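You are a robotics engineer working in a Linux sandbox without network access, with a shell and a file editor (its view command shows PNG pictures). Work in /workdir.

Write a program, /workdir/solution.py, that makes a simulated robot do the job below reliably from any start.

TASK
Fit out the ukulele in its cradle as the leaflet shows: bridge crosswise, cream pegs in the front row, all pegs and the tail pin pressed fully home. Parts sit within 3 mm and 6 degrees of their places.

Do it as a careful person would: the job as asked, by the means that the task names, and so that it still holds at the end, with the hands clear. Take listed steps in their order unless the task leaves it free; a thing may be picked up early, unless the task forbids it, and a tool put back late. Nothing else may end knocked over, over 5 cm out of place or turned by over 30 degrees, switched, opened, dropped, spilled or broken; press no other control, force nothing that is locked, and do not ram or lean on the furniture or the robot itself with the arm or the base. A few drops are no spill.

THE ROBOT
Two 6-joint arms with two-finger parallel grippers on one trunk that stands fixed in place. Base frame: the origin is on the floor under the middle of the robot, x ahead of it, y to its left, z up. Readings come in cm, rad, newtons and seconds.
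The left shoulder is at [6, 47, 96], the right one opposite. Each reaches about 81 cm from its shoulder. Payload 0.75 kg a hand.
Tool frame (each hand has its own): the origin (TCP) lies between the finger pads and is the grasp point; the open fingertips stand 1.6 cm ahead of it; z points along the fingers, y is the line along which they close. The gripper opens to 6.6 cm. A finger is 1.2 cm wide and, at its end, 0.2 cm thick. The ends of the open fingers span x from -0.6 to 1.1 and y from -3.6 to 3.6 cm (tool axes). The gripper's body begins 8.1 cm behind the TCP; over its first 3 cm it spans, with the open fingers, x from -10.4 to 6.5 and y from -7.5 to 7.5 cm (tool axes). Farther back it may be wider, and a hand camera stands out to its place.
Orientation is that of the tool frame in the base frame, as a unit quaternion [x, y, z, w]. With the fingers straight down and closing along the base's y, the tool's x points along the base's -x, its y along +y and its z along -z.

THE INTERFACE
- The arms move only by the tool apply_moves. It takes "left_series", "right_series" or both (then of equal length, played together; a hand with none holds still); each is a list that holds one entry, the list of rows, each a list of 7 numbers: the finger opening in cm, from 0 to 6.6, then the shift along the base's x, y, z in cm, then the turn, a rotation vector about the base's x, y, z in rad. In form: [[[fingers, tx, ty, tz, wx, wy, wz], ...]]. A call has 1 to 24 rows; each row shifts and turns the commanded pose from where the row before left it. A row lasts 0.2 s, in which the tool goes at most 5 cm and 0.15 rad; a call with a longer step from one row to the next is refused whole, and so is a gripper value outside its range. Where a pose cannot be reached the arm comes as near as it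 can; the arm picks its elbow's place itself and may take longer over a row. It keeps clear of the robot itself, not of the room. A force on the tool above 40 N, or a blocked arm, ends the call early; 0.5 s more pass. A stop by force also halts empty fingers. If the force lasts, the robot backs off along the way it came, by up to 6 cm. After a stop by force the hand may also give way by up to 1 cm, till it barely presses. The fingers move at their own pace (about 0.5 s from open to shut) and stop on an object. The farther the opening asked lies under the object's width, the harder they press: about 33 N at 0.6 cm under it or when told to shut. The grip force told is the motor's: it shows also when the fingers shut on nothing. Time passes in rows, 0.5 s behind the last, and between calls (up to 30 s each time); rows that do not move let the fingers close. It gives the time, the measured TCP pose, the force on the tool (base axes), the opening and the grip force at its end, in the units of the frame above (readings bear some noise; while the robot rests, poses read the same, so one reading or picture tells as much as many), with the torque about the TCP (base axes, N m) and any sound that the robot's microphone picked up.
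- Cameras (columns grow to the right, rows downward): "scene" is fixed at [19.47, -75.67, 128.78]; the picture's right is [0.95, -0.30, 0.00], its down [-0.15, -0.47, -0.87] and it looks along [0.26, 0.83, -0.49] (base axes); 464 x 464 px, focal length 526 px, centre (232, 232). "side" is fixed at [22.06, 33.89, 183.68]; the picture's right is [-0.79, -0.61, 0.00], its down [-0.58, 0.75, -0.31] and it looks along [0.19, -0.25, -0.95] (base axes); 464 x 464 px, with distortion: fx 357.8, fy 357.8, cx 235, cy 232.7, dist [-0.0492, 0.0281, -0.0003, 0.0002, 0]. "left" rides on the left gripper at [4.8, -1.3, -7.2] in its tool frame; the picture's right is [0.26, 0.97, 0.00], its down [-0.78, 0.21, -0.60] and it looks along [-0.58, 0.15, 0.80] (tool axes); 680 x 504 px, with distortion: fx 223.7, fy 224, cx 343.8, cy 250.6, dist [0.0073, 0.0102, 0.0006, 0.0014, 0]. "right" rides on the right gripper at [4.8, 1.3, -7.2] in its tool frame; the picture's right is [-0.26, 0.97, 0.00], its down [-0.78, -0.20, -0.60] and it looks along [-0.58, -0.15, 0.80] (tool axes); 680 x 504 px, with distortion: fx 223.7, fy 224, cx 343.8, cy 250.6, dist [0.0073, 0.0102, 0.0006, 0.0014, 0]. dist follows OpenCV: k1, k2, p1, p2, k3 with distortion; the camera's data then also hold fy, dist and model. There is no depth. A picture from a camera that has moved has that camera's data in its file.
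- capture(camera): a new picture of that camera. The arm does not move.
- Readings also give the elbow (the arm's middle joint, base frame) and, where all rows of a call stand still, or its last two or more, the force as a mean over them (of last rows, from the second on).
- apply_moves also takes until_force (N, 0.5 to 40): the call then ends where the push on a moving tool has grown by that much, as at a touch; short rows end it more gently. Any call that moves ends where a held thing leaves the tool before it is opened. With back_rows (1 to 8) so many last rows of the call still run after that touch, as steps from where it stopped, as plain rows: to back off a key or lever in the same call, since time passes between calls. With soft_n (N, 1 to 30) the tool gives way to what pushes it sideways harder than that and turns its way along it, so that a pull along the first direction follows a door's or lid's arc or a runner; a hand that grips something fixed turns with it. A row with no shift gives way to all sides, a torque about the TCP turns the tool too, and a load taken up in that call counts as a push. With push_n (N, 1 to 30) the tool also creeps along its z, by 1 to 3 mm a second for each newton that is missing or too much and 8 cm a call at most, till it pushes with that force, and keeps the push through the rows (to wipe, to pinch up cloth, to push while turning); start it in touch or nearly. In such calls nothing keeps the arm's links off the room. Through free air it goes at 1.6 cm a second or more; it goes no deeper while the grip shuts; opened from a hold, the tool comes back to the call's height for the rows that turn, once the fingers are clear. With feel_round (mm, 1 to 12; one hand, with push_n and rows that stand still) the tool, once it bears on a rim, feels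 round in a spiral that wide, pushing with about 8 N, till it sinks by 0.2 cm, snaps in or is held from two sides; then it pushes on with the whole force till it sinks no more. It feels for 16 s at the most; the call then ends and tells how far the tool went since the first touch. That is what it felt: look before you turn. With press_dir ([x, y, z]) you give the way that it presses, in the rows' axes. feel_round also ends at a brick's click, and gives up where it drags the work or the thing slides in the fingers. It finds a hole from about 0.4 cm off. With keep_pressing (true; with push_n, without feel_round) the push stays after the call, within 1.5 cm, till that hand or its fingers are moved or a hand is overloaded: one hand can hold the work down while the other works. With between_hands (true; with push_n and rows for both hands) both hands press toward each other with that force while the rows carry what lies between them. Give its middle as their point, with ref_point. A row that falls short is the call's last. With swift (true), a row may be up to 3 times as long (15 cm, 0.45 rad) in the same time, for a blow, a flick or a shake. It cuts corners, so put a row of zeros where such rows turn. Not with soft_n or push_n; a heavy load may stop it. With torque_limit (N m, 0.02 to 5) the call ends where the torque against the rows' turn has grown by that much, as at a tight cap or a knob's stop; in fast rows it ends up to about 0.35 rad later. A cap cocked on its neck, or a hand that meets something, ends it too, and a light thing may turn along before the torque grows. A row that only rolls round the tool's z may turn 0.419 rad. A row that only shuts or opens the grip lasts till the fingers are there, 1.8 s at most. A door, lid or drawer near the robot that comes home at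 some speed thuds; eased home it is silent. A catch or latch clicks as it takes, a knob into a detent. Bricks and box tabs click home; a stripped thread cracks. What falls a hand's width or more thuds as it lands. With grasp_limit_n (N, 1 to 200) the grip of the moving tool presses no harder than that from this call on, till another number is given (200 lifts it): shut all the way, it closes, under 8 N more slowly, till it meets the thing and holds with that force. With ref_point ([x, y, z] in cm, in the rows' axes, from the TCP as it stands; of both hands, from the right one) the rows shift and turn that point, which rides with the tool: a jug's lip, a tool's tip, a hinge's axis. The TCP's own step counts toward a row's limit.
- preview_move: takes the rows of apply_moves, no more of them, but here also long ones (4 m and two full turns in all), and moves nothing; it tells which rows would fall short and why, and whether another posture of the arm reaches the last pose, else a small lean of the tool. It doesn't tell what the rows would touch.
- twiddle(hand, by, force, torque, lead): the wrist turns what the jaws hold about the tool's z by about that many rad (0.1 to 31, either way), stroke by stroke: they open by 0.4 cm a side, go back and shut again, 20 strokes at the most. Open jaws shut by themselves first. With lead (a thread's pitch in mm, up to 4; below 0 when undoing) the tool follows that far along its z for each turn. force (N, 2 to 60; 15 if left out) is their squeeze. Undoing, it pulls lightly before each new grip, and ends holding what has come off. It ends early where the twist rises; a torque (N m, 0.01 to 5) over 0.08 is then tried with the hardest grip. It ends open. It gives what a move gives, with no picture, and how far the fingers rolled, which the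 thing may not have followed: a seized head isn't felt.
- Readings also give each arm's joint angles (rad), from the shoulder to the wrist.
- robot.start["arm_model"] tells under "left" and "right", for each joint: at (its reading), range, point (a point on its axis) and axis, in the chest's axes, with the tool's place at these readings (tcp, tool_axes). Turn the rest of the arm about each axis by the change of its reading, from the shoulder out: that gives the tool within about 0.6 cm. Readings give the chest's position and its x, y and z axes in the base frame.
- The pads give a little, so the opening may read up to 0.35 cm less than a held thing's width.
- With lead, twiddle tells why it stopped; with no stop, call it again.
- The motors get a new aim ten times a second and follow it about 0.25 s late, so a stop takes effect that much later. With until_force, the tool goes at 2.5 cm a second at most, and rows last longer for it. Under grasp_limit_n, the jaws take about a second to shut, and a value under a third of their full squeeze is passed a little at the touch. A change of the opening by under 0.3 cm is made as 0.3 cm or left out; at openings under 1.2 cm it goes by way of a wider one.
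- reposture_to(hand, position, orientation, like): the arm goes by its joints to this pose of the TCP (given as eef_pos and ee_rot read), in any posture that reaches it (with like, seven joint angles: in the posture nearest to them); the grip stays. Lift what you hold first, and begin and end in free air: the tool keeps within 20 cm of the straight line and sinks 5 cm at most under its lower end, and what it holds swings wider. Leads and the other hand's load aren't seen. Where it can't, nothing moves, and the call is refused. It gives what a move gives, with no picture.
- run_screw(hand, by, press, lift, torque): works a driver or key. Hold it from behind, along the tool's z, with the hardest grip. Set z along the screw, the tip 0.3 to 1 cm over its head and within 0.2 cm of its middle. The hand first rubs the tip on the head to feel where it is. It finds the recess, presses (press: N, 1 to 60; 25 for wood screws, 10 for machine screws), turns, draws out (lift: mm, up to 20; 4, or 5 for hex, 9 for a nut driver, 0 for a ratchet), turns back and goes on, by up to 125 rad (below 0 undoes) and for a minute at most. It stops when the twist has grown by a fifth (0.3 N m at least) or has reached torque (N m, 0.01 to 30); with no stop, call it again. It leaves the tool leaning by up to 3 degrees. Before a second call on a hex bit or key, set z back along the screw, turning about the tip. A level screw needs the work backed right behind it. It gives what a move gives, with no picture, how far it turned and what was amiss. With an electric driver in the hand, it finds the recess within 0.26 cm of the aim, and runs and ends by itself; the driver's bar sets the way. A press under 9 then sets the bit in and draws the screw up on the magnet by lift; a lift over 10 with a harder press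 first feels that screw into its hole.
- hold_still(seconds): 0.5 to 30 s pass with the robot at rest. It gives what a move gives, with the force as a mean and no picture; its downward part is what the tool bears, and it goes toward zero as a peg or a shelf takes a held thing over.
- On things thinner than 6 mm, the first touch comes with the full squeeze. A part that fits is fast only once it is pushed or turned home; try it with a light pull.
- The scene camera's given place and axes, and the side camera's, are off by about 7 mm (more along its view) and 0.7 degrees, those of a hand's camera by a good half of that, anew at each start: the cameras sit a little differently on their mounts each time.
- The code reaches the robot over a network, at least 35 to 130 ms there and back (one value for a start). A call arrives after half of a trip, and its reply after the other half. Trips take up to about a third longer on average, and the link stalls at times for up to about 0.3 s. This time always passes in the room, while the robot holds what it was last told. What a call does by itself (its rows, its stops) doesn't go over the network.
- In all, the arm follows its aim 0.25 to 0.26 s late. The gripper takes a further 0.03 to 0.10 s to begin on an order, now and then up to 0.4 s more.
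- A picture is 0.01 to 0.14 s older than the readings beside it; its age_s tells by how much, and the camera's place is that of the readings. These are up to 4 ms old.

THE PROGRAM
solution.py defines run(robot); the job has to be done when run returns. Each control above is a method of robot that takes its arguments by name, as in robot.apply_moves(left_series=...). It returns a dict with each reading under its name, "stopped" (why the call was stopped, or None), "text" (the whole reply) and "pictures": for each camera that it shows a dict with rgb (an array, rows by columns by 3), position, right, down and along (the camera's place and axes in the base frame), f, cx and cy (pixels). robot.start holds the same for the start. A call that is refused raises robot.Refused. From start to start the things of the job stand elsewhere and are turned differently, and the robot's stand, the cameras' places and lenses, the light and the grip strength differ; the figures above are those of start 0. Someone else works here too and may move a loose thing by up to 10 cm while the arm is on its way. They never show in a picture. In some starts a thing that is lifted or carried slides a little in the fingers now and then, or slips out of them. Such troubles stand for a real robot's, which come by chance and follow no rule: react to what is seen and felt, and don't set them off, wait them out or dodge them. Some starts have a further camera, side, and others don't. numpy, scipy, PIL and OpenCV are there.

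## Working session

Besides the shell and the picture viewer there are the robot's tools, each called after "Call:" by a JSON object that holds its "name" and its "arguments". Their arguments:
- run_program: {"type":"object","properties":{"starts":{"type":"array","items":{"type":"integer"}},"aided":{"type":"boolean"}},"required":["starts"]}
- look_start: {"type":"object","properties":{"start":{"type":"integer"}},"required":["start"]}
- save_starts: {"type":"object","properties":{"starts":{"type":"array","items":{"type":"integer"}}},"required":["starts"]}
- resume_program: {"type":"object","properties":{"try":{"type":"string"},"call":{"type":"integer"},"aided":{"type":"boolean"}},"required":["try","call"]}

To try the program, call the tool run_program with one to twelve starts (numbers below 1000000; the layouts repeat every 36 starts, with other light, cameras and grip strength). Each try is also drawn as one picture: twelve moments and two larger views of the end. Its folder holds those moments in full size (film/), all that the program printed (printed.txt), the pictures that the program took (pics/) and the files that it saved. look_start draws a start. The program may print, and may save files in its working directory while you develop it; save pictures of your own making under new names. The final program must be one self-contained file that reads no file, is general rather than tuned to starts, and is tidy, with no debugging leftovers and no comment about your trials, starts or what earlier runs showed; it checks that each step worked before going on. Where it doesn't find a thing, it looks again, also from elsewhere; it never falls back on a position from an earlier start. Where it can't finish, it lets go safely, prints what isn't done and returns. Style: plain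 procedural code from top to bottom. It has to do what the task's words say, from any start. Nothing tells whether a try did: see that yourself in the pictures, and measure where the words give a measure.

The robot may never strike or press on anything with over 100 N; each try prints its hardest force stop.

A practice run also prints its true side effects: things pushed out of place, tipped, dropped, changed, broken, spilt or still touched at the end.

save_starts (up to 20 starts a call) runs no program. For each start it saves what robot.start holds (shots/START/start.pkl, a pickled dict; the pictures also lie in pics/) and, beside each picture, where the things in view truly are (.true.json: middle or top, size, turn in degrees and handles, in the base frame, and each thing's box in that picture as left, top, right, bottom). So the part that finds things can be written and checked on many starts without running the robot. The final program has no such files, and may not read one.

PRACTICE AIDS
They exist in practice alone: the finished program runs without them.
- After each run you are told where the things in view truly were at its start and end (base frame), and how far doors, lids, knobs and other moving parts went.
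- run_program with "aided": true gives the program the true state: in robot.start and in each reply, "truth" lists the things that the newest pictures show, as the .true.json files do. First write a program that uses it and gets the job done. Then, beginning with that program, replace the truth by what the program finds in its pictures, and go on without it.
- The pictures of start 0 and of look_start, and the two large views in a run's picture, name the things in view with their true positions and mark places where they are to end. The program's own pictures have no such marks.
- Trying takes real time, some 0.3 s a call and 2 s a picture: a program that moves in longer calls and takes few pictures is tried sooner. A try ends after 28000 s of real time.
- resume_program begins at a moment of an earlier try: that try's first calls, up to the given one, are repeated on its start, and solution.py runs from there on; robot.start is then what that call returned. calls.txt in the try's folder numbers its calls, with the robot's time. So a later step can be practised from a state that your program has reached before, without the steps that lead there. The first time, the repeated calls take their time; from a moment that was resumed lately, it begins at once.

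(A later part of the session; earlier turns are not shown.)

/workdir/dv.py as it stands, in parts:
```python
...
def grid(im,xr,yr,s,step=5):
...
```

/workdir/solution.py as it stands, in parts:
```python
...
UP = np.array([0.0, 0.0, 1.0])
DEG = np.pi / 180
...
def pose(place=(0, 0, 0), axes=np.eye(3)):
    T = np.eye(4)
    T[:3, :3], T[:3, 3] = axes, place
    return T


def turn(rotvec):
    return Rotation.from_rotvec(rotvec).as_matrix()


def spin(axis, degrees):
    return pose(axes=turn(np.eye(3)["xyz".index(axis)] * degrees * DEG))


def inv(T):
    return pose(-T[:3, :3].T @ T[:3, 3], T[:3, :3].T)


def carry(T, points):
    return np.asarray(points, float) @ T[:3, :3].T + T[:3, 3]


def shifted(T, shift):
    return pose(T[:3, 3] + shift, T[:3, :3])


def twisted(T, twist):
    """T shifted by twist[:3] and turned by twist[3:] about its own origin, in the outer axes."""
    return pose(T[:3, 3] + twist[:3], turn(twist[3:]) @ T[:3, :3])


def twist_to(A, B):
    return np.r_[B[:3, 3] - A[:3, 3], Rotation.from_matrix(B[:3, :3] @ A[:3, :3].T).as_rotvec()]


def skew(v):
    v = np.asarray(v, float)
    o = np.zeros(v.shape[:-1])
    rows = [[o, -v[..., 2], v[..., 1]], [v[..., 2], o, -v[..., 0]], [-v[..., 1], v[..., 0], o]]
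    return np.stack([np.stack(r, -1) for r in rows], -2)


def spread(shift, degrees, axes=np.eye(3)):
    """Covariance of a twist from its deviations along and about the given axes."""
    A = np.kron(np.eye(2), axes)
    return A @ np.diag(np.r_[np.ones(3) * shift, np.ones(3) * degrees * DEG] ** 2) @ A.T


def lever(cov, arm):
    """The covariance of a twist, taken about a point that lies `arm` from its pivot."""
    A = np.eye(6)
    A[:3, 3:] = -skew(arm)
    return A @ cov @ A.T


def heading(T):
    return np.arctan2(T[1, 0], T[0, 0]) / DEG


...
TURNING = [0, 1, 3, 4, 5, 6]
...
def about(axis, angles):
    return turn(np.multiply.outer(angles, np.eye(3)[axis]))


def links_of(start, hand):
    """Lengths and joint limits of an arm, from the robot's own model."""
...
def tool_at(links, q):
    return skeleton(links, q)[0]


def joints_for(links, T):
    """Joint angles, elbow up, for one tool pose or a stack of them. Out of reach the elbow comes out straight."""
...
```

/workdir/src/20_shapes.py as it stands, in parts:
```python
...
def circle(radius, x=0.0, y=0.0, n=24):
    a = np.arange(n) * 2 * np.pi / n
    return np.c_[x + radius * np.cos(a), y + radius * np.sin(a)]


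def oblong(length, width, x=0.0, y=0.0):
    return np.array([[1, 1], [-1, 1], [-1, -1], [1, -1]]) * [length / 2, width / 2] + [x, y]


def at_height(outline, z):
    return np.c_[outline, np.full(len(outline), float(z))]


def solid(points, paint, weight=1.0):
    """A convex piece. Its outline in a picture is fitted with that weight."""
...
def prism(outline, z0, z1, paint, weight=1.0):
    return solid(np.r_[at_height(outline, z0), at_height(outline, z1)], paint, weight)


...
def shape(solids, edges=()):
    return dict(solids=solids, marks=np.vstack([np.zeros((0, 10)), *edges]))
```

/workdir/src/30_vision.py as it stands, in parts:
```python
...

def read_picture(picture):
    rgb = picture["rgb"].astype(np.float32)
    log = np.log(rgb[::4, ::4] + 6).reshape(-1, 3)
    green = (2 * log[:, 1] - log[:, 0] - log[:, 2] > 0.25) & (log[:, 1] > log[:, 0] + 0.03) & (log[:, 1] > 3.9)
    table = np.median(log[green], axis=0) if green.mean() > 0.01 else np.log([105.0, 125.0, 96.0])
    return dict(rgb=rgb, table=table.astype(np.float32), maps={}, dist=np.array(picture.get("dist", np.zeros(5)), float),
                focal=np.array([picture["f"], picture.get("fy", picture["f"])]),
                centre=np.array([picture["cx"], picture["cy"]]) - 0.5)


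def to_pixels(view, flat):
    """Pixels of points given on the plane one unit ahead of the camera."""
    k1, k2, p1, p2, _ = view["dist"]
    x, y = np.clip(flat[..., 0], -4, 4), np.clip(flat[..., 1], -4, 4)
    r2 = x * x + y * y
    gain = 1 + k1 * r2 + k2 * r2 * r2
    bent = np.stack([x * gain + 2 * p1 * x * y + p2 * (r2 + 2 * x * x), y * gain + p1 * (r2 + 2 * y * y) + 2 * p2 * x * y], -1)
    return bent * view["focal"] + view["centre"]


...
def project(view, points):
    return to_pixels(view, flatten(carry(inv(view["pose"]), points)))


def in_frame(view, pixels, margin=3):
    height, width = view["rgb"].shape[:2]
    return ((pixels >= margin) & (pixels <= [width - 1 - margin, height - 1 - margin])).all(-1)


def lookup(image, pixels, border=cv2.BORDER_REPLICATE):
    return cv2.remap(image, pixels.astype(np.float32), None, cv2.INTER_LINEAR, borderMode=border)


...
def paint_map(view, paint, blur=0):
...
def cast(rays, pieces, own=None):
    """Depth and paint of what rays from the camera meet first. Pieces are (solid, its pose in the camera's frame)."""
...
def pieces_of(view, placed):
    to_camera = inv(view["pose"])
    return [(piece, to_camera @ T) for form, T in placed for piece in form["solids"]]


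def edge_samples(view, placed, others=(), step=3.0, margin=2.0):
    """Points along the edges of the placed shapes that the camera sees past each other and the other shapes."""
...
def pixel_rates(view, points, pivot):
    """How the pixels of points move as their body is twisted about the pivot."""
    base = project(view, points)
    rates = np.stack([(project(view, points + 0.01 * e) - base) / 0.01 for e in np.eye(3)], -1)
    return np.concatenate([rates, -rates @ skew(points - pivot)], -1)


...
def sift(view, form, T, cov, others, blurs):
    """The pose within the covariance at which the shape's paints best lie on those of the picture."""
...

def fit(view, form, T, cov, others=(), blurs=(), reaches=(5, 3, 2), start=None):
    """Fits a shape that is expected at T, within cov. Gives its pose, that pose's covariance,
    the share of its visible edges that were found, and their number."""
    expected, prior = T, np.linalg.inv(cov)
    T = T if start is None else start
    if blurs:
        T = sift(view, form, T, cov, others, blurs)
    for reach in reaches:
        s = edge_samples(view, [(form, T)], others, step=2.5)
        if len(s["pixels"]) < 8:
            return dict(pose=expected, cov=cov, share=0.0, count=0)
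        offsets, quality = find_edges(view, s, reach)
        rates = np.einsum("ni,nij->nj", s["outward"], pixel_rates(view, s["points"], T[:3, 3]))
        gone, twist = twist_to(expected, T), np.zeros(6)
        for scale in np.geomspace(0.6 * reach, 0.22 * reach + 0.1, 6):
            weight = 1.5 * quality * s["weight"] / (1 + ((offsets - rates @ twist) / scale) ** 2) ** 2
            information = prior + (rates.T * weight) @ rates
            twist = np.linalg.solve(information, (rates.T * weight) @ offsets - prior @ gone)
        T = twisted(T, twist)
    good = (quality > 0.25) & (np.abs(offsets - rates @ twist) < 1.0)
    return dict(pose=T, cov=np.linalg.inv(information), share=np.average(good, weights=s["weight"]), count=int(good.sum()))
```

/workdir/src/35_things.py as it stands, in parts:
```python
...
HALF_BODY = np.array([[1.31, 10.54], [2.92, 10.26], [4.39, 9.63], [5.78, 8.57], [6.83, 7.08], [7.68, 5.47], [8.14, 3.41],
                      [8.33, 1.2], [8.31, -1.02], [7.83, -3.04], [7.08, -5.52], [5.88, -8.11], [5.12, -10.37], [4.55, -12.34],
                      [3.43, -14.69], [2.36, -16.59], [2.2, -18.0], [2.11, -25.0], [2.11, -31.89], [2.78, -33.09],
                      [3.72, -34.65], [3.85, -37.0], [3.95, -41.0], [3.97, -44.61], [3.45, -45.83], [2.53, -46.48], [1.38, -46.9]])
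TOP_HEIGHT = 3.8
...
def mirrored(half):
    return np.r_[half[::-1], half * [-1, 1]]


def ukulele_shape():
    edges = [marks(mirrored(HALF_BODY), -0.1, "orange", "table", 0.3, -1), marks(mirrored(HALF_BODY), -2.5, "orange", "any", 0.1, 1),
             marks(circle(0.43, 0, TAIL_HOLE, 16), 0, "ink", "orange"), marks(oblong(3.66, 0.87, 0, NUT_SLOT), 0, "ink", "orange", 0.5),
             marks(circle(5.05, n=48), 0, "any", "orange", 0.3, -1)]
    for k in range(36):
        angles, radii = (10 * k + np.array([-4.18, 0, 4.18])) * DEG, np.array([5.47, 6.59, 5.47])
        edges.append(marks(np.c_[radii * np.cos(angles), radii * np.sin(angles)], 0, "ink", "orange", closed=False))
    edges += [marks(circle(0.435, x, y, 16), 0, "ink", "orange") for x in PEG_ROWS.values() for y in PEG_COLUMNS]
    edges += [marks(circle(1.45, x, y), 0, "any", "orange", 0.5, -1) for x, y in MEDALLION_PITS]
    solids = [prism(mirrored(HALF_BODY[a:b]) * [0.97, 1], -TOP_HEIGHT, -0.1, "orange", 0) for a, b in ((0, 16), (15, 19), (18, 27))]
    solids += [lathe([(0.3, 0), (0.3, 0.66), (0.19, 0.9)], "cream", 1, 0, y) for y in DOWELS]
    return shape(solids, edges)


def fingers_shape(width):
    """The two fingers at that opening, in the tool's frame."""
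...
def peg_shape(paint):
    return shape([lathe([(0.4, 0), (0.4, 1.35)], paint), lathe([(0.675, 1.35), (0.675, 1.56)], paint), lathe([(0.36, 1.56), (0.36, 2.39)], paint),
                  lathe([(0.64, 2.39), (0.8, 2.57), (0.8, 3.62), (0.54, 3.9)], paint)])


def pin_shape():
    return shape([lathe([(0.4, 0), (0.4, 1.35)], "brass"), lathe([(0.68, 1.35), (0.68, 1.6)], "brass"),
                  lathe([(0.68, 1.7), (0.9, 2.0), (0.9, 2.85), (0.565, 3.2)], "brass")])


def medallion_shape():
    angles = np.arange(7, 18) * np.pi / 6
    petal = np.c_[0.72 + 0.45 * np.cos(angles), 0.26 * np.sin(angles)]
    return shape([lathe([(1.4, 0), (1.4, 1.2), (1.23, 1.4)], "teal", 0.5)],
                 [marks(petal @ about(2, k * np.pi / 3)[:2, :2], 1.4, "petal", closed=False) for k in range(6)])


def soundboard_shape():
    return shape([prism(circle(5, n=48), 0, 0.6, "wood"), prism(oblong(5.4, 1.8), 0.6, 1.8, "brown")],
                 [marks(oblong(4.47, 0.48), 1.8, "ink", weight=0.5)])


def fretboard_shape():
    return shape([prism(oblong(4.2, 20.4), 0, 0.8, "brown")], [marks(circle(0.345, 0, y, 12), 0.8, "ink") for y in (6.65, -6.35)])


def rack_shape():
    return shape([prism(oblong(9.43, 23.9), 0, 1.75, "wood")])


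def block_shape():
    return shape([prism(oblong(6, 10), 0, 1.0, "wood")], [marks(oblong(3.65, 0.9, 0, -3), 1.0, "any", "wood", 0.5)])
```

View /workdir/v/m.png

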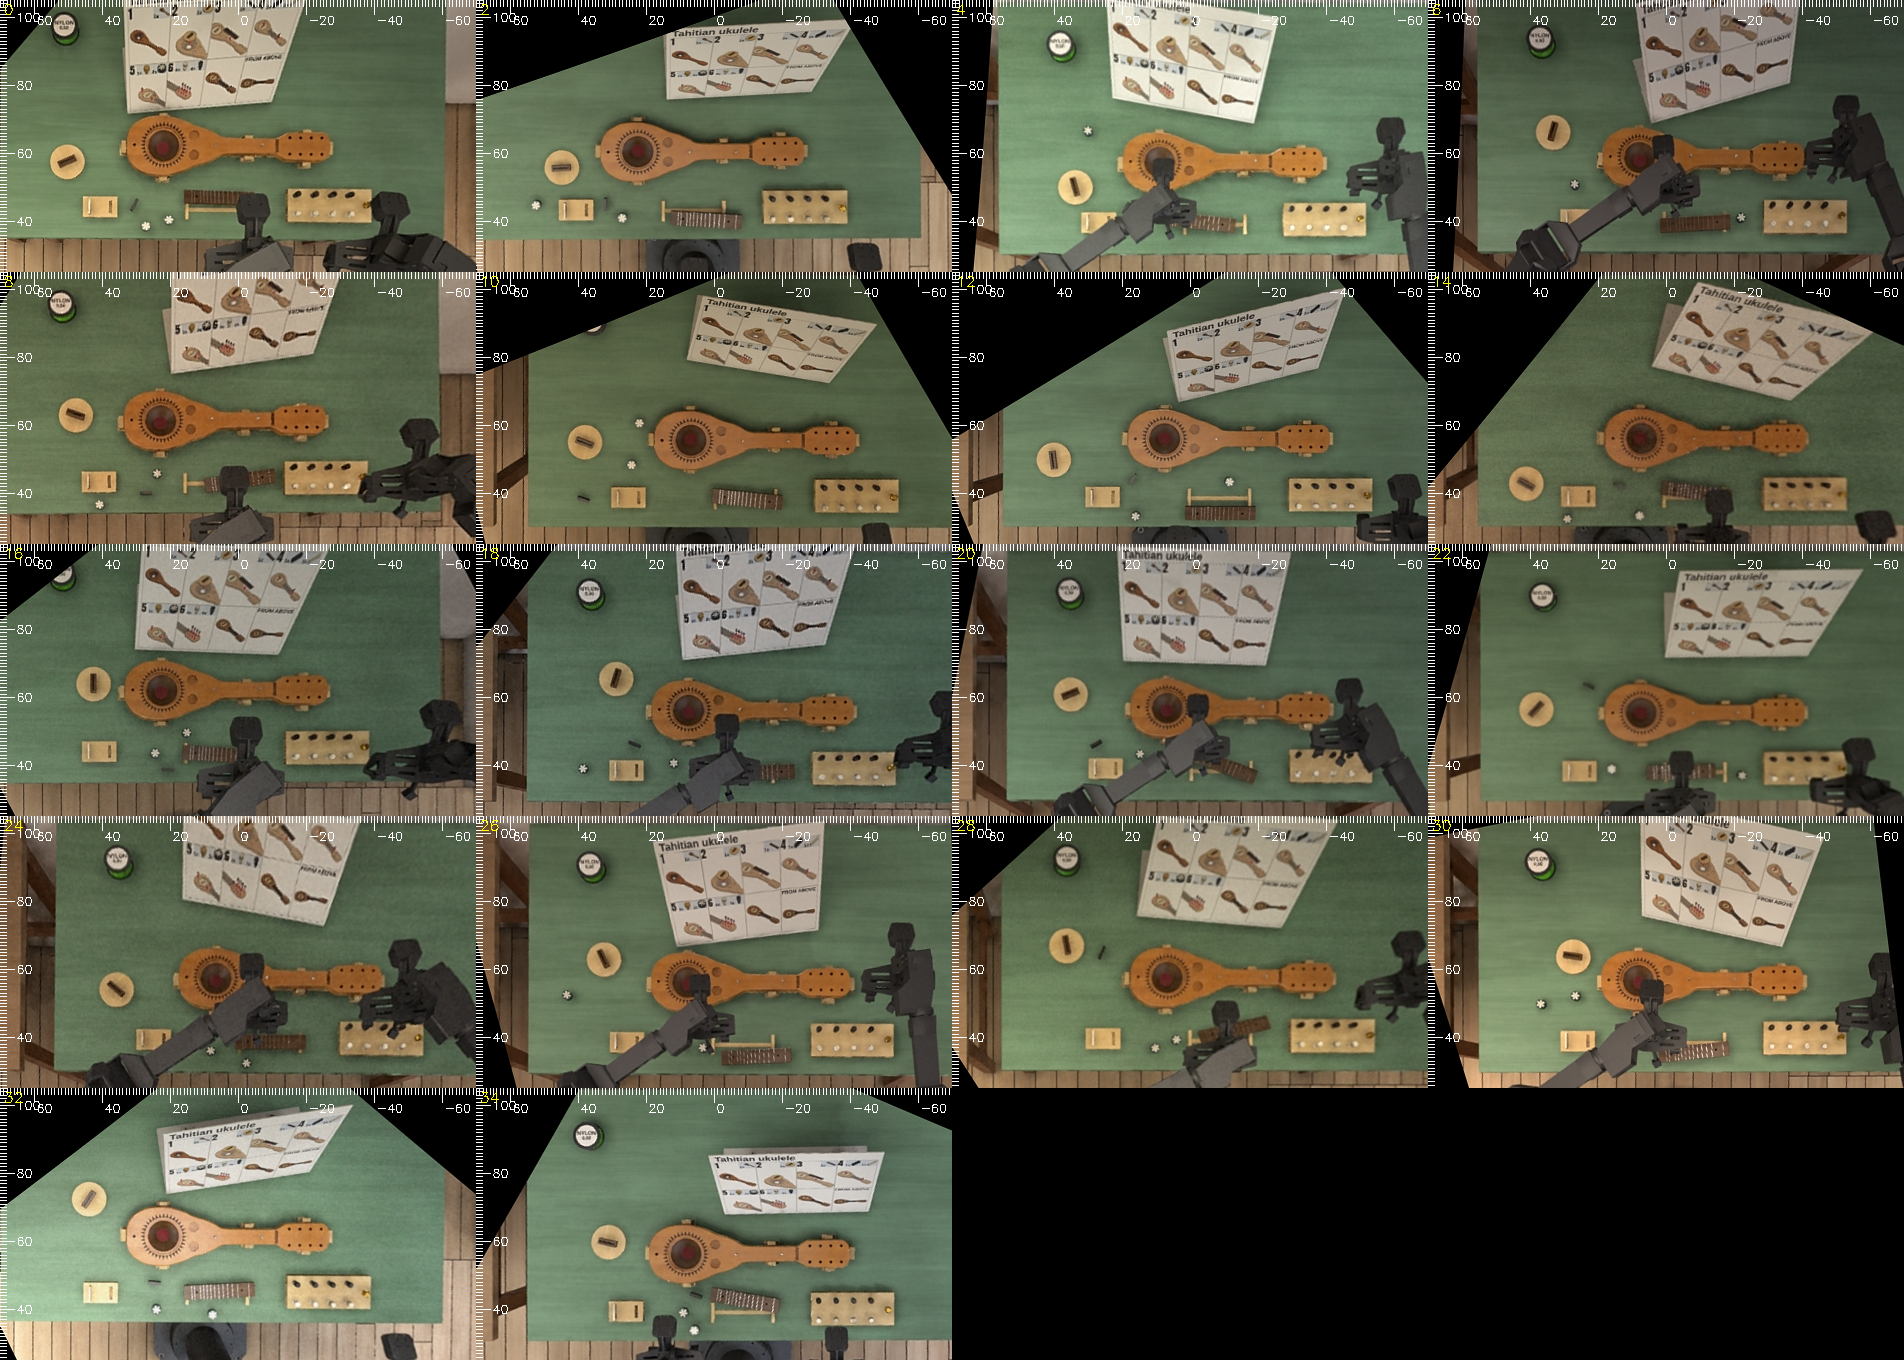

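View /workdir/v/m2.png

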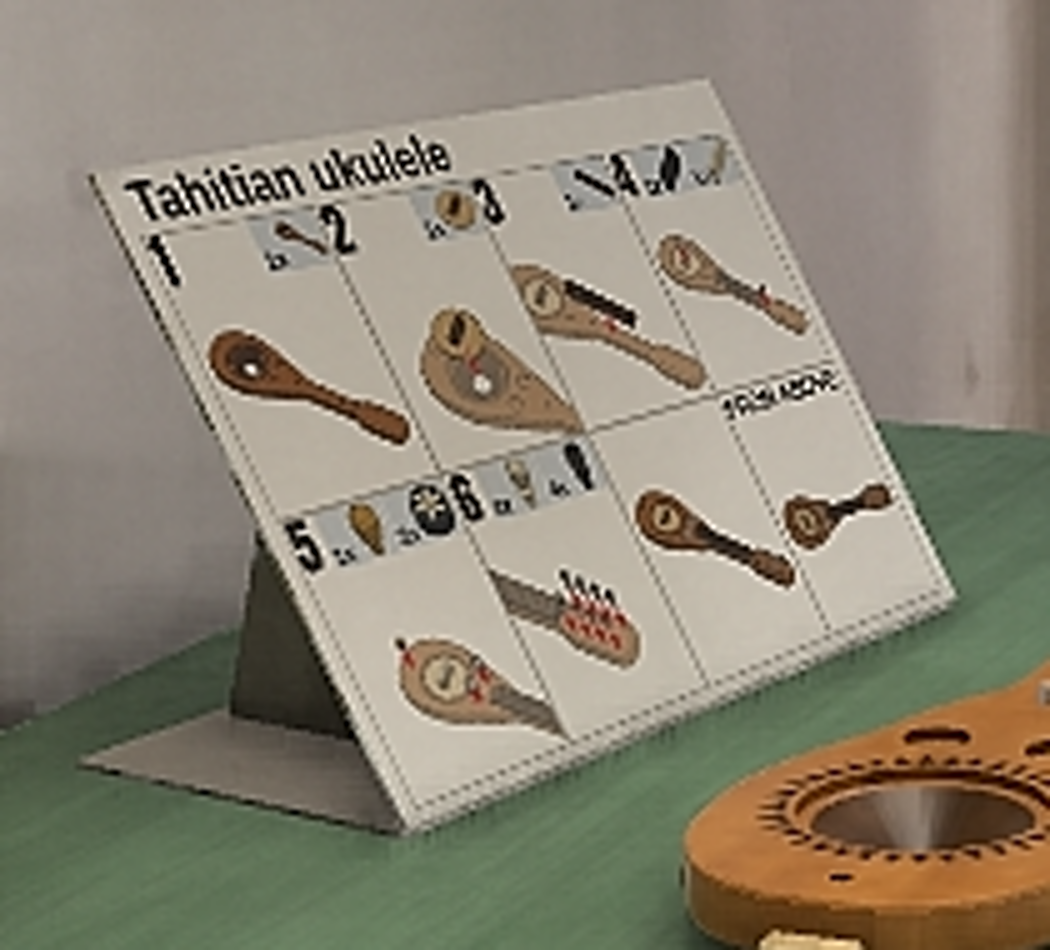

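```bash
cd /workdir; python3 - <<'E'
s=open('src/30_vision.py').read()
old=s[s.index("def read_picture"):s.index("def to_pixels")]
new='''def read_picture(picture):
    """A picture brought to even exposure, with the colour of the table in it and the camera's lens."""
    rgb = picture["rgb"].astype(np.float32)
    few = rgb[::4, ::4].reshape(-1, 3)
    log = np.log(few + 2)
    green = (2 * log[:, 1] - log[:, 0] - log[:, 2] > 0.25) & (log[:, 1] > log[:, 0] + 0.03) & (few[:, 1] > 0.35 * np.percentile(few[:, 1], 80))
    table = np.median(few[green], axis=0) if green.mean() > 0.01 else np.array([0.83, 1, 0.76]) * 0.8 * np.percentile(few[:, 1], 80)
    gain = 120 / max(table[1], 5)
    return dict(rgb=rgb * np.float32(gain), table=np.log(table * gain + 6).astype(np.float32), maps={},
                dist=np.array(picture.get("dist", np.zeros(5)), float), focal=np.array([picture["f"], picture.get("fy", picture["f"])]),
                centre=np.array([picture["cx"], picture["cy"]]) - 0.5)


'''
s=s.replace(old,new)
old=s[s.index("def fit("):s.index("    for reach in reaches:")]
new='''def fit(view, form, T, cov, others=(), near=False):
    """Fits a shape that is expected at T, within cov (near: it is known to be close). Gives its pose,
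    that pose's covariance, the share of its visible edges that were found, and their number."""
    expected, prior = T, np.linalg.inv(cov)
    s = edge_samples(view, [(form, T)], others, step=6)
    if len(s["pixels"]) < 4:
        return dict(pose=expected, cov=cov, share=0.0, count=0)
    rates = np.einsum("ni,nij->nj", s["outward"], pixel_rates(view, s["points"], T[:3, 3]))
    doubt = np.sqrt(np.einsum("ni,ij,nj", rates, cov, rates) / len(rates))
    blurs = [blur for blur in (16, 10, 6, 3, 1.5) if blur <= min(doubt, 0.3 * np.ptp(s["pixels"], axis=0).max())]
    if blurs and not near:
        T = sift(view, form, T, cov, others, blurs)
'''
s=s.replace(old,new).replace("for reach in reaches:","for reach in (5, 3, 2):")
open('src/30_vision.py','w').write(s)
E
cat >> src/35_things.py <<'E'
def rest_shape():
    return shape([prism(oblong(0.8, 17), 0, 0.7, "wood")] + [prism(oblong(8, 0.8, 0, y), 0, 0.7, "wood") for y in (-8, 8)])


def leaflet_shape():
    """The room behind the ukulele in which the leaflet leans back."""
    return shape([solid([(x, y, z - TOP_HEIGHT) for x, z in ((10, 0), (24, 27), (45, 27), (45, 0)) for y in (-56, 14)], "any", 0)])


def around(radius, z):
    return [(np.array([0, 0, z]), about(2, a * DEG)[0], 2 * radius, 0) for a in range(0, 180, 15)]


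def both_ways(length, width, z):
    return [(np.array([0, 0, z]), np.eye(3)[1], width, 0), (np.array([0, 0, z]), np.eye(3)[0], length, 0.4)]


# Per kind: its shape; the ways it can lie (turn about x, and the turn about z after which it looks the same);
# where to pinch it (point, closing direction, width, drawback); and the step between turns that fit alike.
KINDS = {
    "ukulele": dict(form=ukulele_shape(), lies=[(0, 360)]),
    "rack": dict(form=rack_shape(), lies=[(0, 180)]),
    "block": dict(form=block_shape(), lies=[(0, 360)]),
    "soundboard": dict(form=soundboard_shape(), lies=[(0, 180)], pinches=both_ways(5.4, 1.8, 1.05), alike=180),
    "fretboard": dict(form=fretboard_shape(), lies=[(0, 360)], alike=360,
                      pinches=[(np.array([0, y, 0.35]), np.eye(3)[0], 4.2, (y / 6) ** 2) for y in range(-8, 9, 2)]),
    "nut": dict(form=shape([prism(oblong(3.6, 0.8), 0, 1.8, "black")]), lies=[(0, 180), (90, 180)], pinches=both_ways(3.6, 0.8, 1.1), alike=180),
    "saddle": dict(form=shape([prism(oblong(4.4, 0.4), 0, 1.9, "cream")]), lies=[(0, 180), (90, 180)], pinches=both_ways(4.4, 0.4, 1.3), alike=180),
    "medallion": dict(form=medallion_shape(), lies=[(0, 60)], pinches=around(1.4, 0.95), alike=15),
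    "tail pin": dict(form=pin_shape(), lies=[(0, 15), (82, 360)], pinches=around(0.9, 2.3), alike=15),
    "cream peg": dict(form=peg_shape("cream"), lies=[(0, 15), (82, 360)], pinches=around(0.8, 2.9), alike=15),
    "black peg": dict(form=peg_shape("black"), lies=[(0, 15), (82, 360)], pinches=around(0.8, 2.9), alike=15),
}


E
python3 - <<'E'
s=open('/workdir/src/35_things.py').read()
s=s.replace('for a, b in ((0, 16), (15, 19), (18, 27))]','for a, b in ((15, 19), (0, 16), (18, 27))]')
s=s.replace('shape([prism(circle(5, n=48), 0, 0.6, "wood"), prism(oblong(5.4, 1.8), 0.6, 1.8, "brown")],','shape([prism(oblong(5.4, 1.8), 0.6, 1.8, "brown"), prism(circle(5, n=48), 0, 0.6, "wood")],')
s=s.replace('[prism(mirrored(HALF_BODY[a:b]) * [0.97, 1], -TOP_HEIGHT, -0.1, "orange", 0)','[prism(mirrored(HALF_BODY[a:b]) * [0.97, 1], -2.5, -0.1, "orange", 0)')
s=s.replace('lies=[(0, 360)]),\n    "rack"','lies=[(0, 360)], raised=TOP_HEIGHT - 2.5),\n    "rack"')
open('/workdir/src/35_things.py','w').write(s)
E
cat > src/40_scene.py <<'E'
# ---------------------------------------------------------------- where things are, and how well that is known
# Each thing (the table and the hands too) has a pose on what carries it. One covariance spans them all.

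TABLE_HEIGHT = 74.0
MAP_CORNER, MAP_SIZE, MAP_STEP = np.array([15.0, -75.0]), (425, 750), 0.2


def add_thing(world, name, **facts):
    count = len(world["cov"])
    world["cov"] = np.pad(world["cov"], (0, 6))
    world["things"][name] = dict(name=name, slot=slice(count, count + 6), on=None, local=None, **facts)
    return world["things"][name]


def place_of(thing):
    return thing["local"] if thing["on"] is None else place_of(thing["on"]) @ thing["local"]


def known(thing):
    return thing["local"] is not None and (thing["on"] is None or known(thing["on"]))


def carrier_axes(thing):
    return np.kron(np.eye(2), np.eye(3) if thing["on"] is None else place_of(thing["on"])[:3, :3])


def loosen(world, thing, cov):
    axes = carrier_axes(thing)
    world["cov"][thing["slot"], thing["slot"]] += axes.T @ cov @ axes


def put(world, thing, T, cov, on=None):
    thing.update(on=on, local=T if on is None else inv(place_of(on)) @ T)
    world["cov"][thing["slot"], :] = world["cov"][:, thing["slot"]] = 0
    loosen(world, thing, cov)


def sway(world, thing, point):
    """How a point that rides with the thing is twisted by errors in all the poses."""
    rates = np.zeros((6, len(world["cov"])))
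    while thing is not None:
        arm = np.eye(6)
        arm[:3, 3:] = -skew(point - place_of(thing)[:3, 3])
        rates[:, thing["slot"]] = arm @ carrier_axes(thing)
        thing = thing["on"]
    return rates


def around_it(world, *but):
    return [(t["form"], place_of(t)) for t in world["things"].values() if "form" in t and known(t) and not any(t is b for b in but)]


def in_the_way(world, view, thing):
    return around_it(world, thing) + [(view["fingers"], place_of(view["arm"]))]


def doubt_of(world, view, thing):
    point = place_of(thing)[:3, 3]
    rates = sway(world, thing, point) - sway(world, view["arm"], point)
    return rates, rates @ world["cov"] @ rates.T + spread(0.005, 0.02)


def is_sure(found):
    return found["share"] > 0.5 and found["count"] >= 10


def locate(world, view, thing, near=False):
    """Fits a thing where it is expected. If it is there, corrects its pose, the hand's, and all that hangs on them."""
    if not known(thing):
        return False
    T, (rates, cov) = place_of(thing), doubt_of(world, view, thing)
    found = fit(view, thing["form"], T, cov, in_the_way(world, view, thing), near)
    if not is_sure(found):
        return False
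    seen = inv(view["pose"]) @ found["pose"]
    gain = world["cov"] @ rates.T @ np.linalg.inv(cov)
    world["cov"] -= gain @ (cov - found["cov"]) @ gain.T
    for _ in range(3):
        step = gain @ twist_to(place_of(thing), view["pose"] @ seen)
        for other in filter(known, world["things"].values()):
            other["local"] = twisted(other["local"], step[other["slot"]])
        view["pose"] = place_of(view["arm"]) @ view["arm"]["mount"]
    return True


def cells(points):
    return np.clip(np.round((points[..., :2] - MAP_CORNER) / MAP_STEP).astype(int), 0, np.array(MAP_SIZE) - 1)


def cell_points(stride=1):
    return np.stack(np.meshgrid(*(np.arange(0, n, stride) for n in MAP_SIZE), indexing="ij"), -1) * MAP_STEP + MAP_CORNER


def height_map(world, *but):
    """The height of the table and of what stands on it, seen from above."""
    heights, points = np.full(MAP_SIZE, place_of(world["things"]["table"])[2, 3], np.float32), cell_points()
    placed, ukulele = around_it(world, *but), world["things"]["ukulele"]
    for form, T in placed + ([(leaflet_shape(), place_of(ukulele))] if known(ukulele) else []):
        for piece in form["solids"]:
            corners = cells(carry(T, piece["points"]))
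            (x0, y0), (x1, y1) = corners.min(0), corners.max(0) + 1
            normals = piece["planes"][:, :3] @ T[:3, :3].T
            normals[np.abs(normals[:, 2]) < 1e-6, 2] = 1e-6
            z = -(points[x0:x1, y0:y1] @ normals[:, :2].T + piece["planes"][:, 3] - normals @ T[:3, 3]) / normals[:, 2]
            top, bottom = z[..., normals[:, 2] > 0].min(-1), z[..., normals[:, 2] < 0].max(-1)
            heights[x0:x1, y0:y1] = np.maximum(heights[x0:x1, y0:y1], np.where(top > bottom, top, 0))
    return heights


def under(grid, points):
    where = cells(points)
    return grid[where[..., 0], where[..., 1]]


def corners_of(form):
    return np.vstack([piece["points"] for piece in form["solids"]])


def lying(thing, degrees):
    """The thing turned about x and set down, with the middle of its first piece over the origin."""
    T = spin("x", degrees)
    middle = carry(T, thing["form"]["solids"][0]["middle"])
    return shifted(T, [-middle[0], -middle[1], thing.get("raised", 0) - carry(T, corners_of(thing["form"]))[:, 2].min()])


def probes_of(form, T):
    """Points inside a shape with their paints, and pairs of points (low, high) just outside it."""
    dice = np.random.default_rng(0)
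    inner, paints, plan = [], [], np.zeros((400, 400), np.uint8)
    corners = carry(T, corners_of(form))
    scale = 190 / (np.abs(corners[:, :2]).max() + 2)
    for piece in form["solids"]:
        points = carry(T, piece["points"])
        cv2.fillConvexPoly(plan, cv2.convexHull(np.round(points[:, :2] * scale + 200).astype(np.int32)), 1)
        if piece["radius"] > 0.15 * form["solids"][0]["radius"]:
            inner.append(dice.dirichlet(np.full(len(points), 2.5 / len(points)), 24) @ points)
            paints += [piece["paint"]] * 24
    gap = 0.4 + 0.03 * np.ptp(corners[:, :2], axis=0).max()
    halo = (cv2.distanceTransform(1 - plan, cv2.DIST_L2, 3) < gap * scale).astype(np.uint8)
    ring = cv2.findContours(halo, cv2.RETR_EXTERNAL, cv2.CHAIN_APPROX_NONE)[0][0][:, 0]
    ring = (ring[::len(ring) // 20] - 200) / scale
    return np.vstack(inner), np.array(paints), np.array([at_height(ring, z) for z in (corners[:, 2].min(), corners[:, 2].max())])


def guesses(world, view, thing):
    """Poses at which the picture has the thing's paints and other paints round them, the likeliest first."""
    others, heights, found = in_the_way(world, view, thing), height_map(world, thing), []
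    first = thing["form"]["solids"][0]
    size = np.ptp(corners_of(thing["form"])[:, :2], axis=0).max()
    stride = 2 + int(size / 8)
    spots = cell_points(stride).reshape(-1, 2)
    spots = np.c_[spots, under(heights, spots)]
    spots = spots[spots[:, 2] < heights.min() + 7]
    for tip, period in thing["lies"]:
        base = lying(thing, tip)
        middles = spots + carry(base, first["middle"])
        pixels = project(view, middles)
        rows = np.flatnonzero(in_frame(view, pixels) & (carry(inv(view["pose"]), middles)[:, 2] > 3))
        rows = rows[paint_map(view, first["paint"], 1.5)[tuple(pixels[rows].round().astype(int).T[::-1])] > 0.3]
        ahead = carry(inv(view["pose"]), middles[rows])
        depth, paint = cast(ahead / ahead[:, 2:], pieces_of(view, others))
        rows = rows[(depth > ahead[:, 2]) & ((paint != first["paint"]) | (depth > ahead[:, 2] + 5))]
        rows = np.random.default_rng(0).permutation(rows)[:900]
        inner, paints, outer = probes_of(thing["form"], base)
        for yaw in np.arange(0, period if len(rows) else 0, 10 if size > 8 else 20):
            R = spin("z", yaw)
            inside = project(view, spots[rows, None] + carry(R, inner))
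            outside = [project(view, spots[rows, None] + carry(R, ring)) for ring in outer]
            score = sum(lookup(paint_map(view, p), inside[:, paints == p], cv2.BORDER_CONSTANT).sum(1) for p in set(paints)) / len(paints)
            score -= np.minimum(*(lookup(paint_map(view, paints[-1]), ring) for ring in outside)).mean(1)
            found += [(score[k], shifted(R @ base, spots[rows[k]])) for k in np.argsort(-score)[:12]]
    best = []
    for score, T in sorted(found, key=lambda pair: -pair[0]):
        apart = (twist_to(T, other) for other in best)
        if score > 0.2 and len(best) < 6 and all(np.linalg.norm(d[:3]) > 1 + size / 5 or np.linalg.norm(d[3:]) > 0.7 for d in apart):
            best.append(T)
    return best


def search(world, view, thing):
    """Looks for a thing anywhere in the picture."""
    table, best = world["things"]["table"], None
    slant = thing.get("slant", np.array([0.02, 0.2, 0.2]))
    for T in guesses(world, view, thing):
        camera = sway(world, table, T[:3, 3]) - sway(world, view["arm"], T[:3, 3])
        cov = spread([0.5, 0.5, slant[0]], [*slant[1:], 10], about(2, heading(T) * DEG)) + camera @ world["cov"] @ camera.T
        found = fit(view, thing["form"], T, cov, in_the_way(world, view, thing))
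        found["worth"] = found["share"] * min(found["count"], 40) ** 0.5
        if is_sure(found) and (best is None or found["worth"] > best["worth"]):
            best, guess = found, T
    if best is None:
        return False
    return settle_on(world, view, thing, guess, best["pose"], slant)


def settle_on(world, view, thing, guess, seen, slant):
    """Enters a thing that rests on its support like the guess and shows in the picture at the pose seen."""
    table = world["things"]["table"]
    twist = twist_to(guess, seen)
    T = twisted(guess, twist * [1, 1, 0, 0, 0, 1])
    put(world, thing, T, spread([5, 5, slant[0]], [*slant[1:], 30], about(2, heading(T) * DEG)), table)
    if locate(world, view, thing, start=seen):
        return True
    thing["local"] = None
    return False


E
python3 - <<'E'
s=open('/workdir/src/40_scene.py').read()
s=s.replace("def locate(world, view, thing, near=False):","def locate(world, view, thing, start=None):").replace("in_the_way(world, view, thing), near)","in_the_way(world, view, thing), start)")
open('/workdir/src/40_scene.py','w').write(s)
s=open('/workdir/src/30_vision.py').read()
s=s.replace("others=(), near=False):","others=(), start=None):").replace("(near: it is known to be close). Gives its pose,\n    that","(start: where it is known to show). Gives its pose,\n    that")
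s=s.replace("    expected, prior = T, np.linalg.inv(cov)\n    s = edge","    expected, prior, T = T, np.linalg.inv(cov), T if start is None else start\n    s = edge").replace("if blurs and not near:","if blurs and start is None:")
open('/workdir/src/30_vision.py','w').write(s)
s=open('/workdir/src/35_things.py').read()
s=s.replace('lies=[(0, 360)], alike=360,','lies=[(0, 360)], alike=360, raised=0.4, slant=np.array([0.4, 3, 10]),')
open('/workdir/src/35_things.py','w').write(s)
E
cat > src/50_arm.py <<'E'
# ---------------------------------------------------------------- the arms
# A joint rests short of its aim by its sag and friction. That lag is learnt for either way of moving and added to the aim.

LAGS = np.array([[-0.12, -2.6, -0.9, -0.25, -0.35, -0.25], [0.12, -0.15, 0.15, 0.25, 0.35, 0.25]]) * DEG
STIFFNESS = np.array([43, 265, 227, 40, 50, 15]) * 100.0
WIDE_OPEN = 6.6


def read_pose(reply, hand):
    return pose(reply[hand + "_eef_pos"], Rotation.from_quat(reply[hand + "_ee_rot"]).as_matrix())


def camera_pose(picture):
    u, _, v = np.linalg.svd(np.array([picture["right"], picture["down"], picture["along"]]).T)
    return pose(picture["position"], u @ v)


def add_arm(world, hand):
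    start = world["robot"].start
    links, q = links_of(start, hand), np.array(start[hand + "_joint angles"])[TURNING]
    mount = inv(tool_at(links, q)) @ camera_pose(start["pictures"][hand])
    arm = add_thing(world, hand, links=links, q=q, aim=q, way=np.ones(6, int), lags=LAGS.copy(), opening=WIDE_OPEN,
                    width=start[hand + "_width"], mount=mount, told_mount=mount, looked_from=q, astray=True)
    put(world, arm, tool_at(links, q), spread(0.5, 3))
    return arm


def misreading(arm):
    return twist_to(tool_at(arm["links"], arm["q"]), arm["local"])


def as_read(arm, T):
    """What the arm reads when its tool is truly at T (one pose or a stack)."""
    error, T = misreading(arm), np.array(T)
    T[..., :3, 3] -= error[:3]
    T[..., :3, :3] = turn(-error[3:]) @ T[..., :3, :3]
    return T


def note_joints(arm, q):
    arm.update(local=twisted(tool_at(arm["links"], q), misreading(arm)), q=q)


def note(world, reply):
    for arm in world["arms"]:
        note_joints(arm, np.array(reply[arm["name"] + "_joint angles"])[TURNING])
        arm.update(width=reply[arm["name"] + "_width"], force=np.array(reply[arm["name"] + "_contact_force"]))


def lag_scale(arm, q):
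    """The shoulder's lag grows with the arm's reach."""
    reach = np.linalg.norm((tool_at(arm["links"], q)[:3, 3] - arm["links"]["shoulder"])[:2])
    return np.array([1, reach / 47, 1, 1, 1, 1])


def send(world, arm, aims, **options):
    """Plays joint aims, a row each. True if they all ran."""
    rows = []
    for aim in aims:
        step = twist_to(tool_at(arm["links"], arm["aim"]), tool_at(arm["links"], aim))
        count = int(max(np.linalg.norm(step[:3]) / 4.8, np.linalg.norm(step[3:]) / 0.14)) + 1
        rows += [[float(arm["opening"]), *(step / count).tolist()]] * count
        arm["aim"] = aim
    for first in range(0, len(rows), 24):
        reply = world["robot"].apply_moves(**{arm["name"] + "_series": [rows[first:first + 24]]}, **options)
        note(world, reply)
        if reply["stopped"] or any("out of reach" in key for key in reply):
            arm.update(aim=arm["q"], astray=True)
            return False
    return True


def follow(world, arm, path, free=True):
    """Takes the joints along a path. In free air the lags are learnt from where they come to rest."""
    last, aims, touched = arm["q"], [], np.zeros(6, bool)
    for q in path:
        moving = np.abs(q - last) > 0.05 * DEG
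        arm["way"] = np.where(moving, q > last, arm["way"]).astype(int)
        last, touched = np.where(moving, q, last), touched | moving
        lag = arm["lags"][arm["way"], range(6)] * lag_scale(arm, q)
        aims += [q + lag] if aims else [arm["q"] + lag, q + lag]
    ran = send(world, arm, aims + aims[-1:])
    if ran and free and not arm["astray"]:
        miss = np.clip((path[-1] - arm["q"]) / lag_scale(arm, arm["q"]), -0.6 * DEG, 0.6 * DEG)
        arm["lags"][arm["way"], range(6)] += touched * miss * [0.35, 0.7, 0.6, 0.25, 0.35, 0.25]
    return ran


def path_through(arm, goals, pace):
    """Joint angles along straight lines through true poses of the tool, eased at each of them."""
    links, path = arm["links"], [arm["q"]]
    for goal in goals:
        a, b = path[-1], joints_for(links, as_read(arm, goal))
        A, B = tool_at(links, a), tool_at(links, b)
        count = 1 + int(np.ceil(1.5 * max(np.linalg.norm(B[:3, 3] - A[:3, 3]) / pace, np.abs(b - a).max() / 0.12)))
        for share in np.arange(1, count + 1) / count:
            share = share * share * (3 - 2 * share)
            path.append(joints_for(links, pose(A[:3, 3] + share * (B[:3, 3] - A[:3, 3]), tool_at(links, a + share * (b - a))[:3, :3])))
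    return path[1:]


def move(world, arm, *goals, pace=3.5, free=True):
    return follow(world, arm, path_through(arm, goals, pace), free)


def steer(world, arm, goal, within=0.1, tries=3, pace=1.0):
    """Moves in free air till the readings have the tool at the goal."""
    for _ in range(tries):
        if not move(world, arm, goal, pace=pace):
            return False
        if np.linalg.norm(arm["local"][:3, 3] - goal[:3, 3]) < within:
            break
    return True


def regain(world, arm):
    """After a stop the commanded pose is unknown: sets it anew, in free air."""
    if arm["astray"]:
        T = shifted(tool_at(arm["links"], arm["q"]), 1.5 * UP)
        aim = joints_for(arm["links"], T)
        try:
            note(world, world["robot"].reposture_to(hand=arm["name"], position=T[:3, 3].tolist(), like=np.insert(aim, 2, 0).tolist(),
                                                    orientation=Rotation.from_matrix(T[:3, :3]).as_quat().tolist()))
            arm["aim"] = aim
        except world["robot"].Refused:
            pass
        arm["astray"] = False


def fingers_to(world, arm, opening):
    arm["opening"] = float(np.clip(opening, 0, WIDE_OPEN))
    return send(world, arm, [arm["aim"]] * 3)


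def look(world, arm):
    """A picture of the hand's camera, by which the hand is placed against the ukulele if that shows."""
    picture = world["robot"].capture(camera=arm["name"])["pictures"][arm["name"]]
    note_joints(arm, joints_for(arm["links"], camera_pose(picture) @ inv(arm["told_mount"])))
    gone = twist_to(tool_at(arm["links"], arm["looked_from"]), tool_at(arm["links"], arm["q"]))
    far = np.linalg.norm(gone[:3]) + 8 * np.linalg.norm(gone[3:])
    loosen(world, arm, spread(min(0.05 + 0.025 * far, 0.5), min(0.15 + 0.07 * far, 1.5)))
    arm["looked_from"] = arm["q"]
    view = dict(read_picture(picture), arm=arm, pose=arm["local"] @ arm["mount"], fingers=fingers_shape(arm["width"]))
    view["placed"] = locate(world, view, world["things"]["ukulele"])
    return view


def find_mount(view):
    """Places the camera on its hand by the fingers in its picture."""
    arm = view["arm"]
    found = fit(dict(view, pose=arm["told_mount"]), view["fingers"], np.eye(4), lever(spread(0.35, 0.4), -arm["told_mount"][:3, 3]))
    if found["share"] > 0.7:
        arm["mount"] = inv(found["pose"]) @ arm["told_mount"]
        view["pose"] = arm["local"] @ arm["mount"]
    return found["share"] > 0.7


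def pointing(arm, x, y, z, tilt):
    """The tool at a place, leaning out from its shoulder by that many degrees."""
    bearing = np.arctan2(*(np.array([x, y]) - arm["links"]["shoulder"][:2])[::-1])
    return pose([x, y, z], about(2, bearing / 2) @ about(1, (180 - tilt) * DEG))


E
cat > e4.py <<'E'
import pickle
def run(robot):
    world=dict(robot=robot,things={},cov=np.zeros((0,0)))
    put(world,add_thing(world,'table'),pose([50,0,TABLE_HEIGHT]),spread([0,0,.5],0))
    world['arms']=[add_arm(world,h) for h in('left','right')]
    add_thing(world,'ukulele',**KINDS['ukulele'])
    out=[]
    for arm in world['arms']: regain(world,arm)
    for arm,s in zip(world['arms'],(1,-1)): move(world,arm,pointing(arm,38,s*45,102,0))
    for arm,s in zip(world['arms'],(1,-1)):
        for x,y,z,t in ((44,36,98,0),(52,36,98,25),(48,10,98,15),(42,5,96,0)):
            T=pointing(arm,x,s*y,z,t); move(world,arm,T); print(arm['name'],twist_to(T,arm['local']).round(2),(arm['lags']/DEG).round(2).tolist())
            out.append((arm['name'],arm['q'],arm['width'],robot.capture(camera=arm['name'])['pictures'][arm['name']]))
        move(world,arm,pointing(arm,38,s*45,102,0))
    pickle.dump((robot.start,out),open('survey.pkl','wb'))
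E
cat src/[0-5]*.py e4.py > solution.py; python3 -c "import solution"
```

```text
(no output)
```

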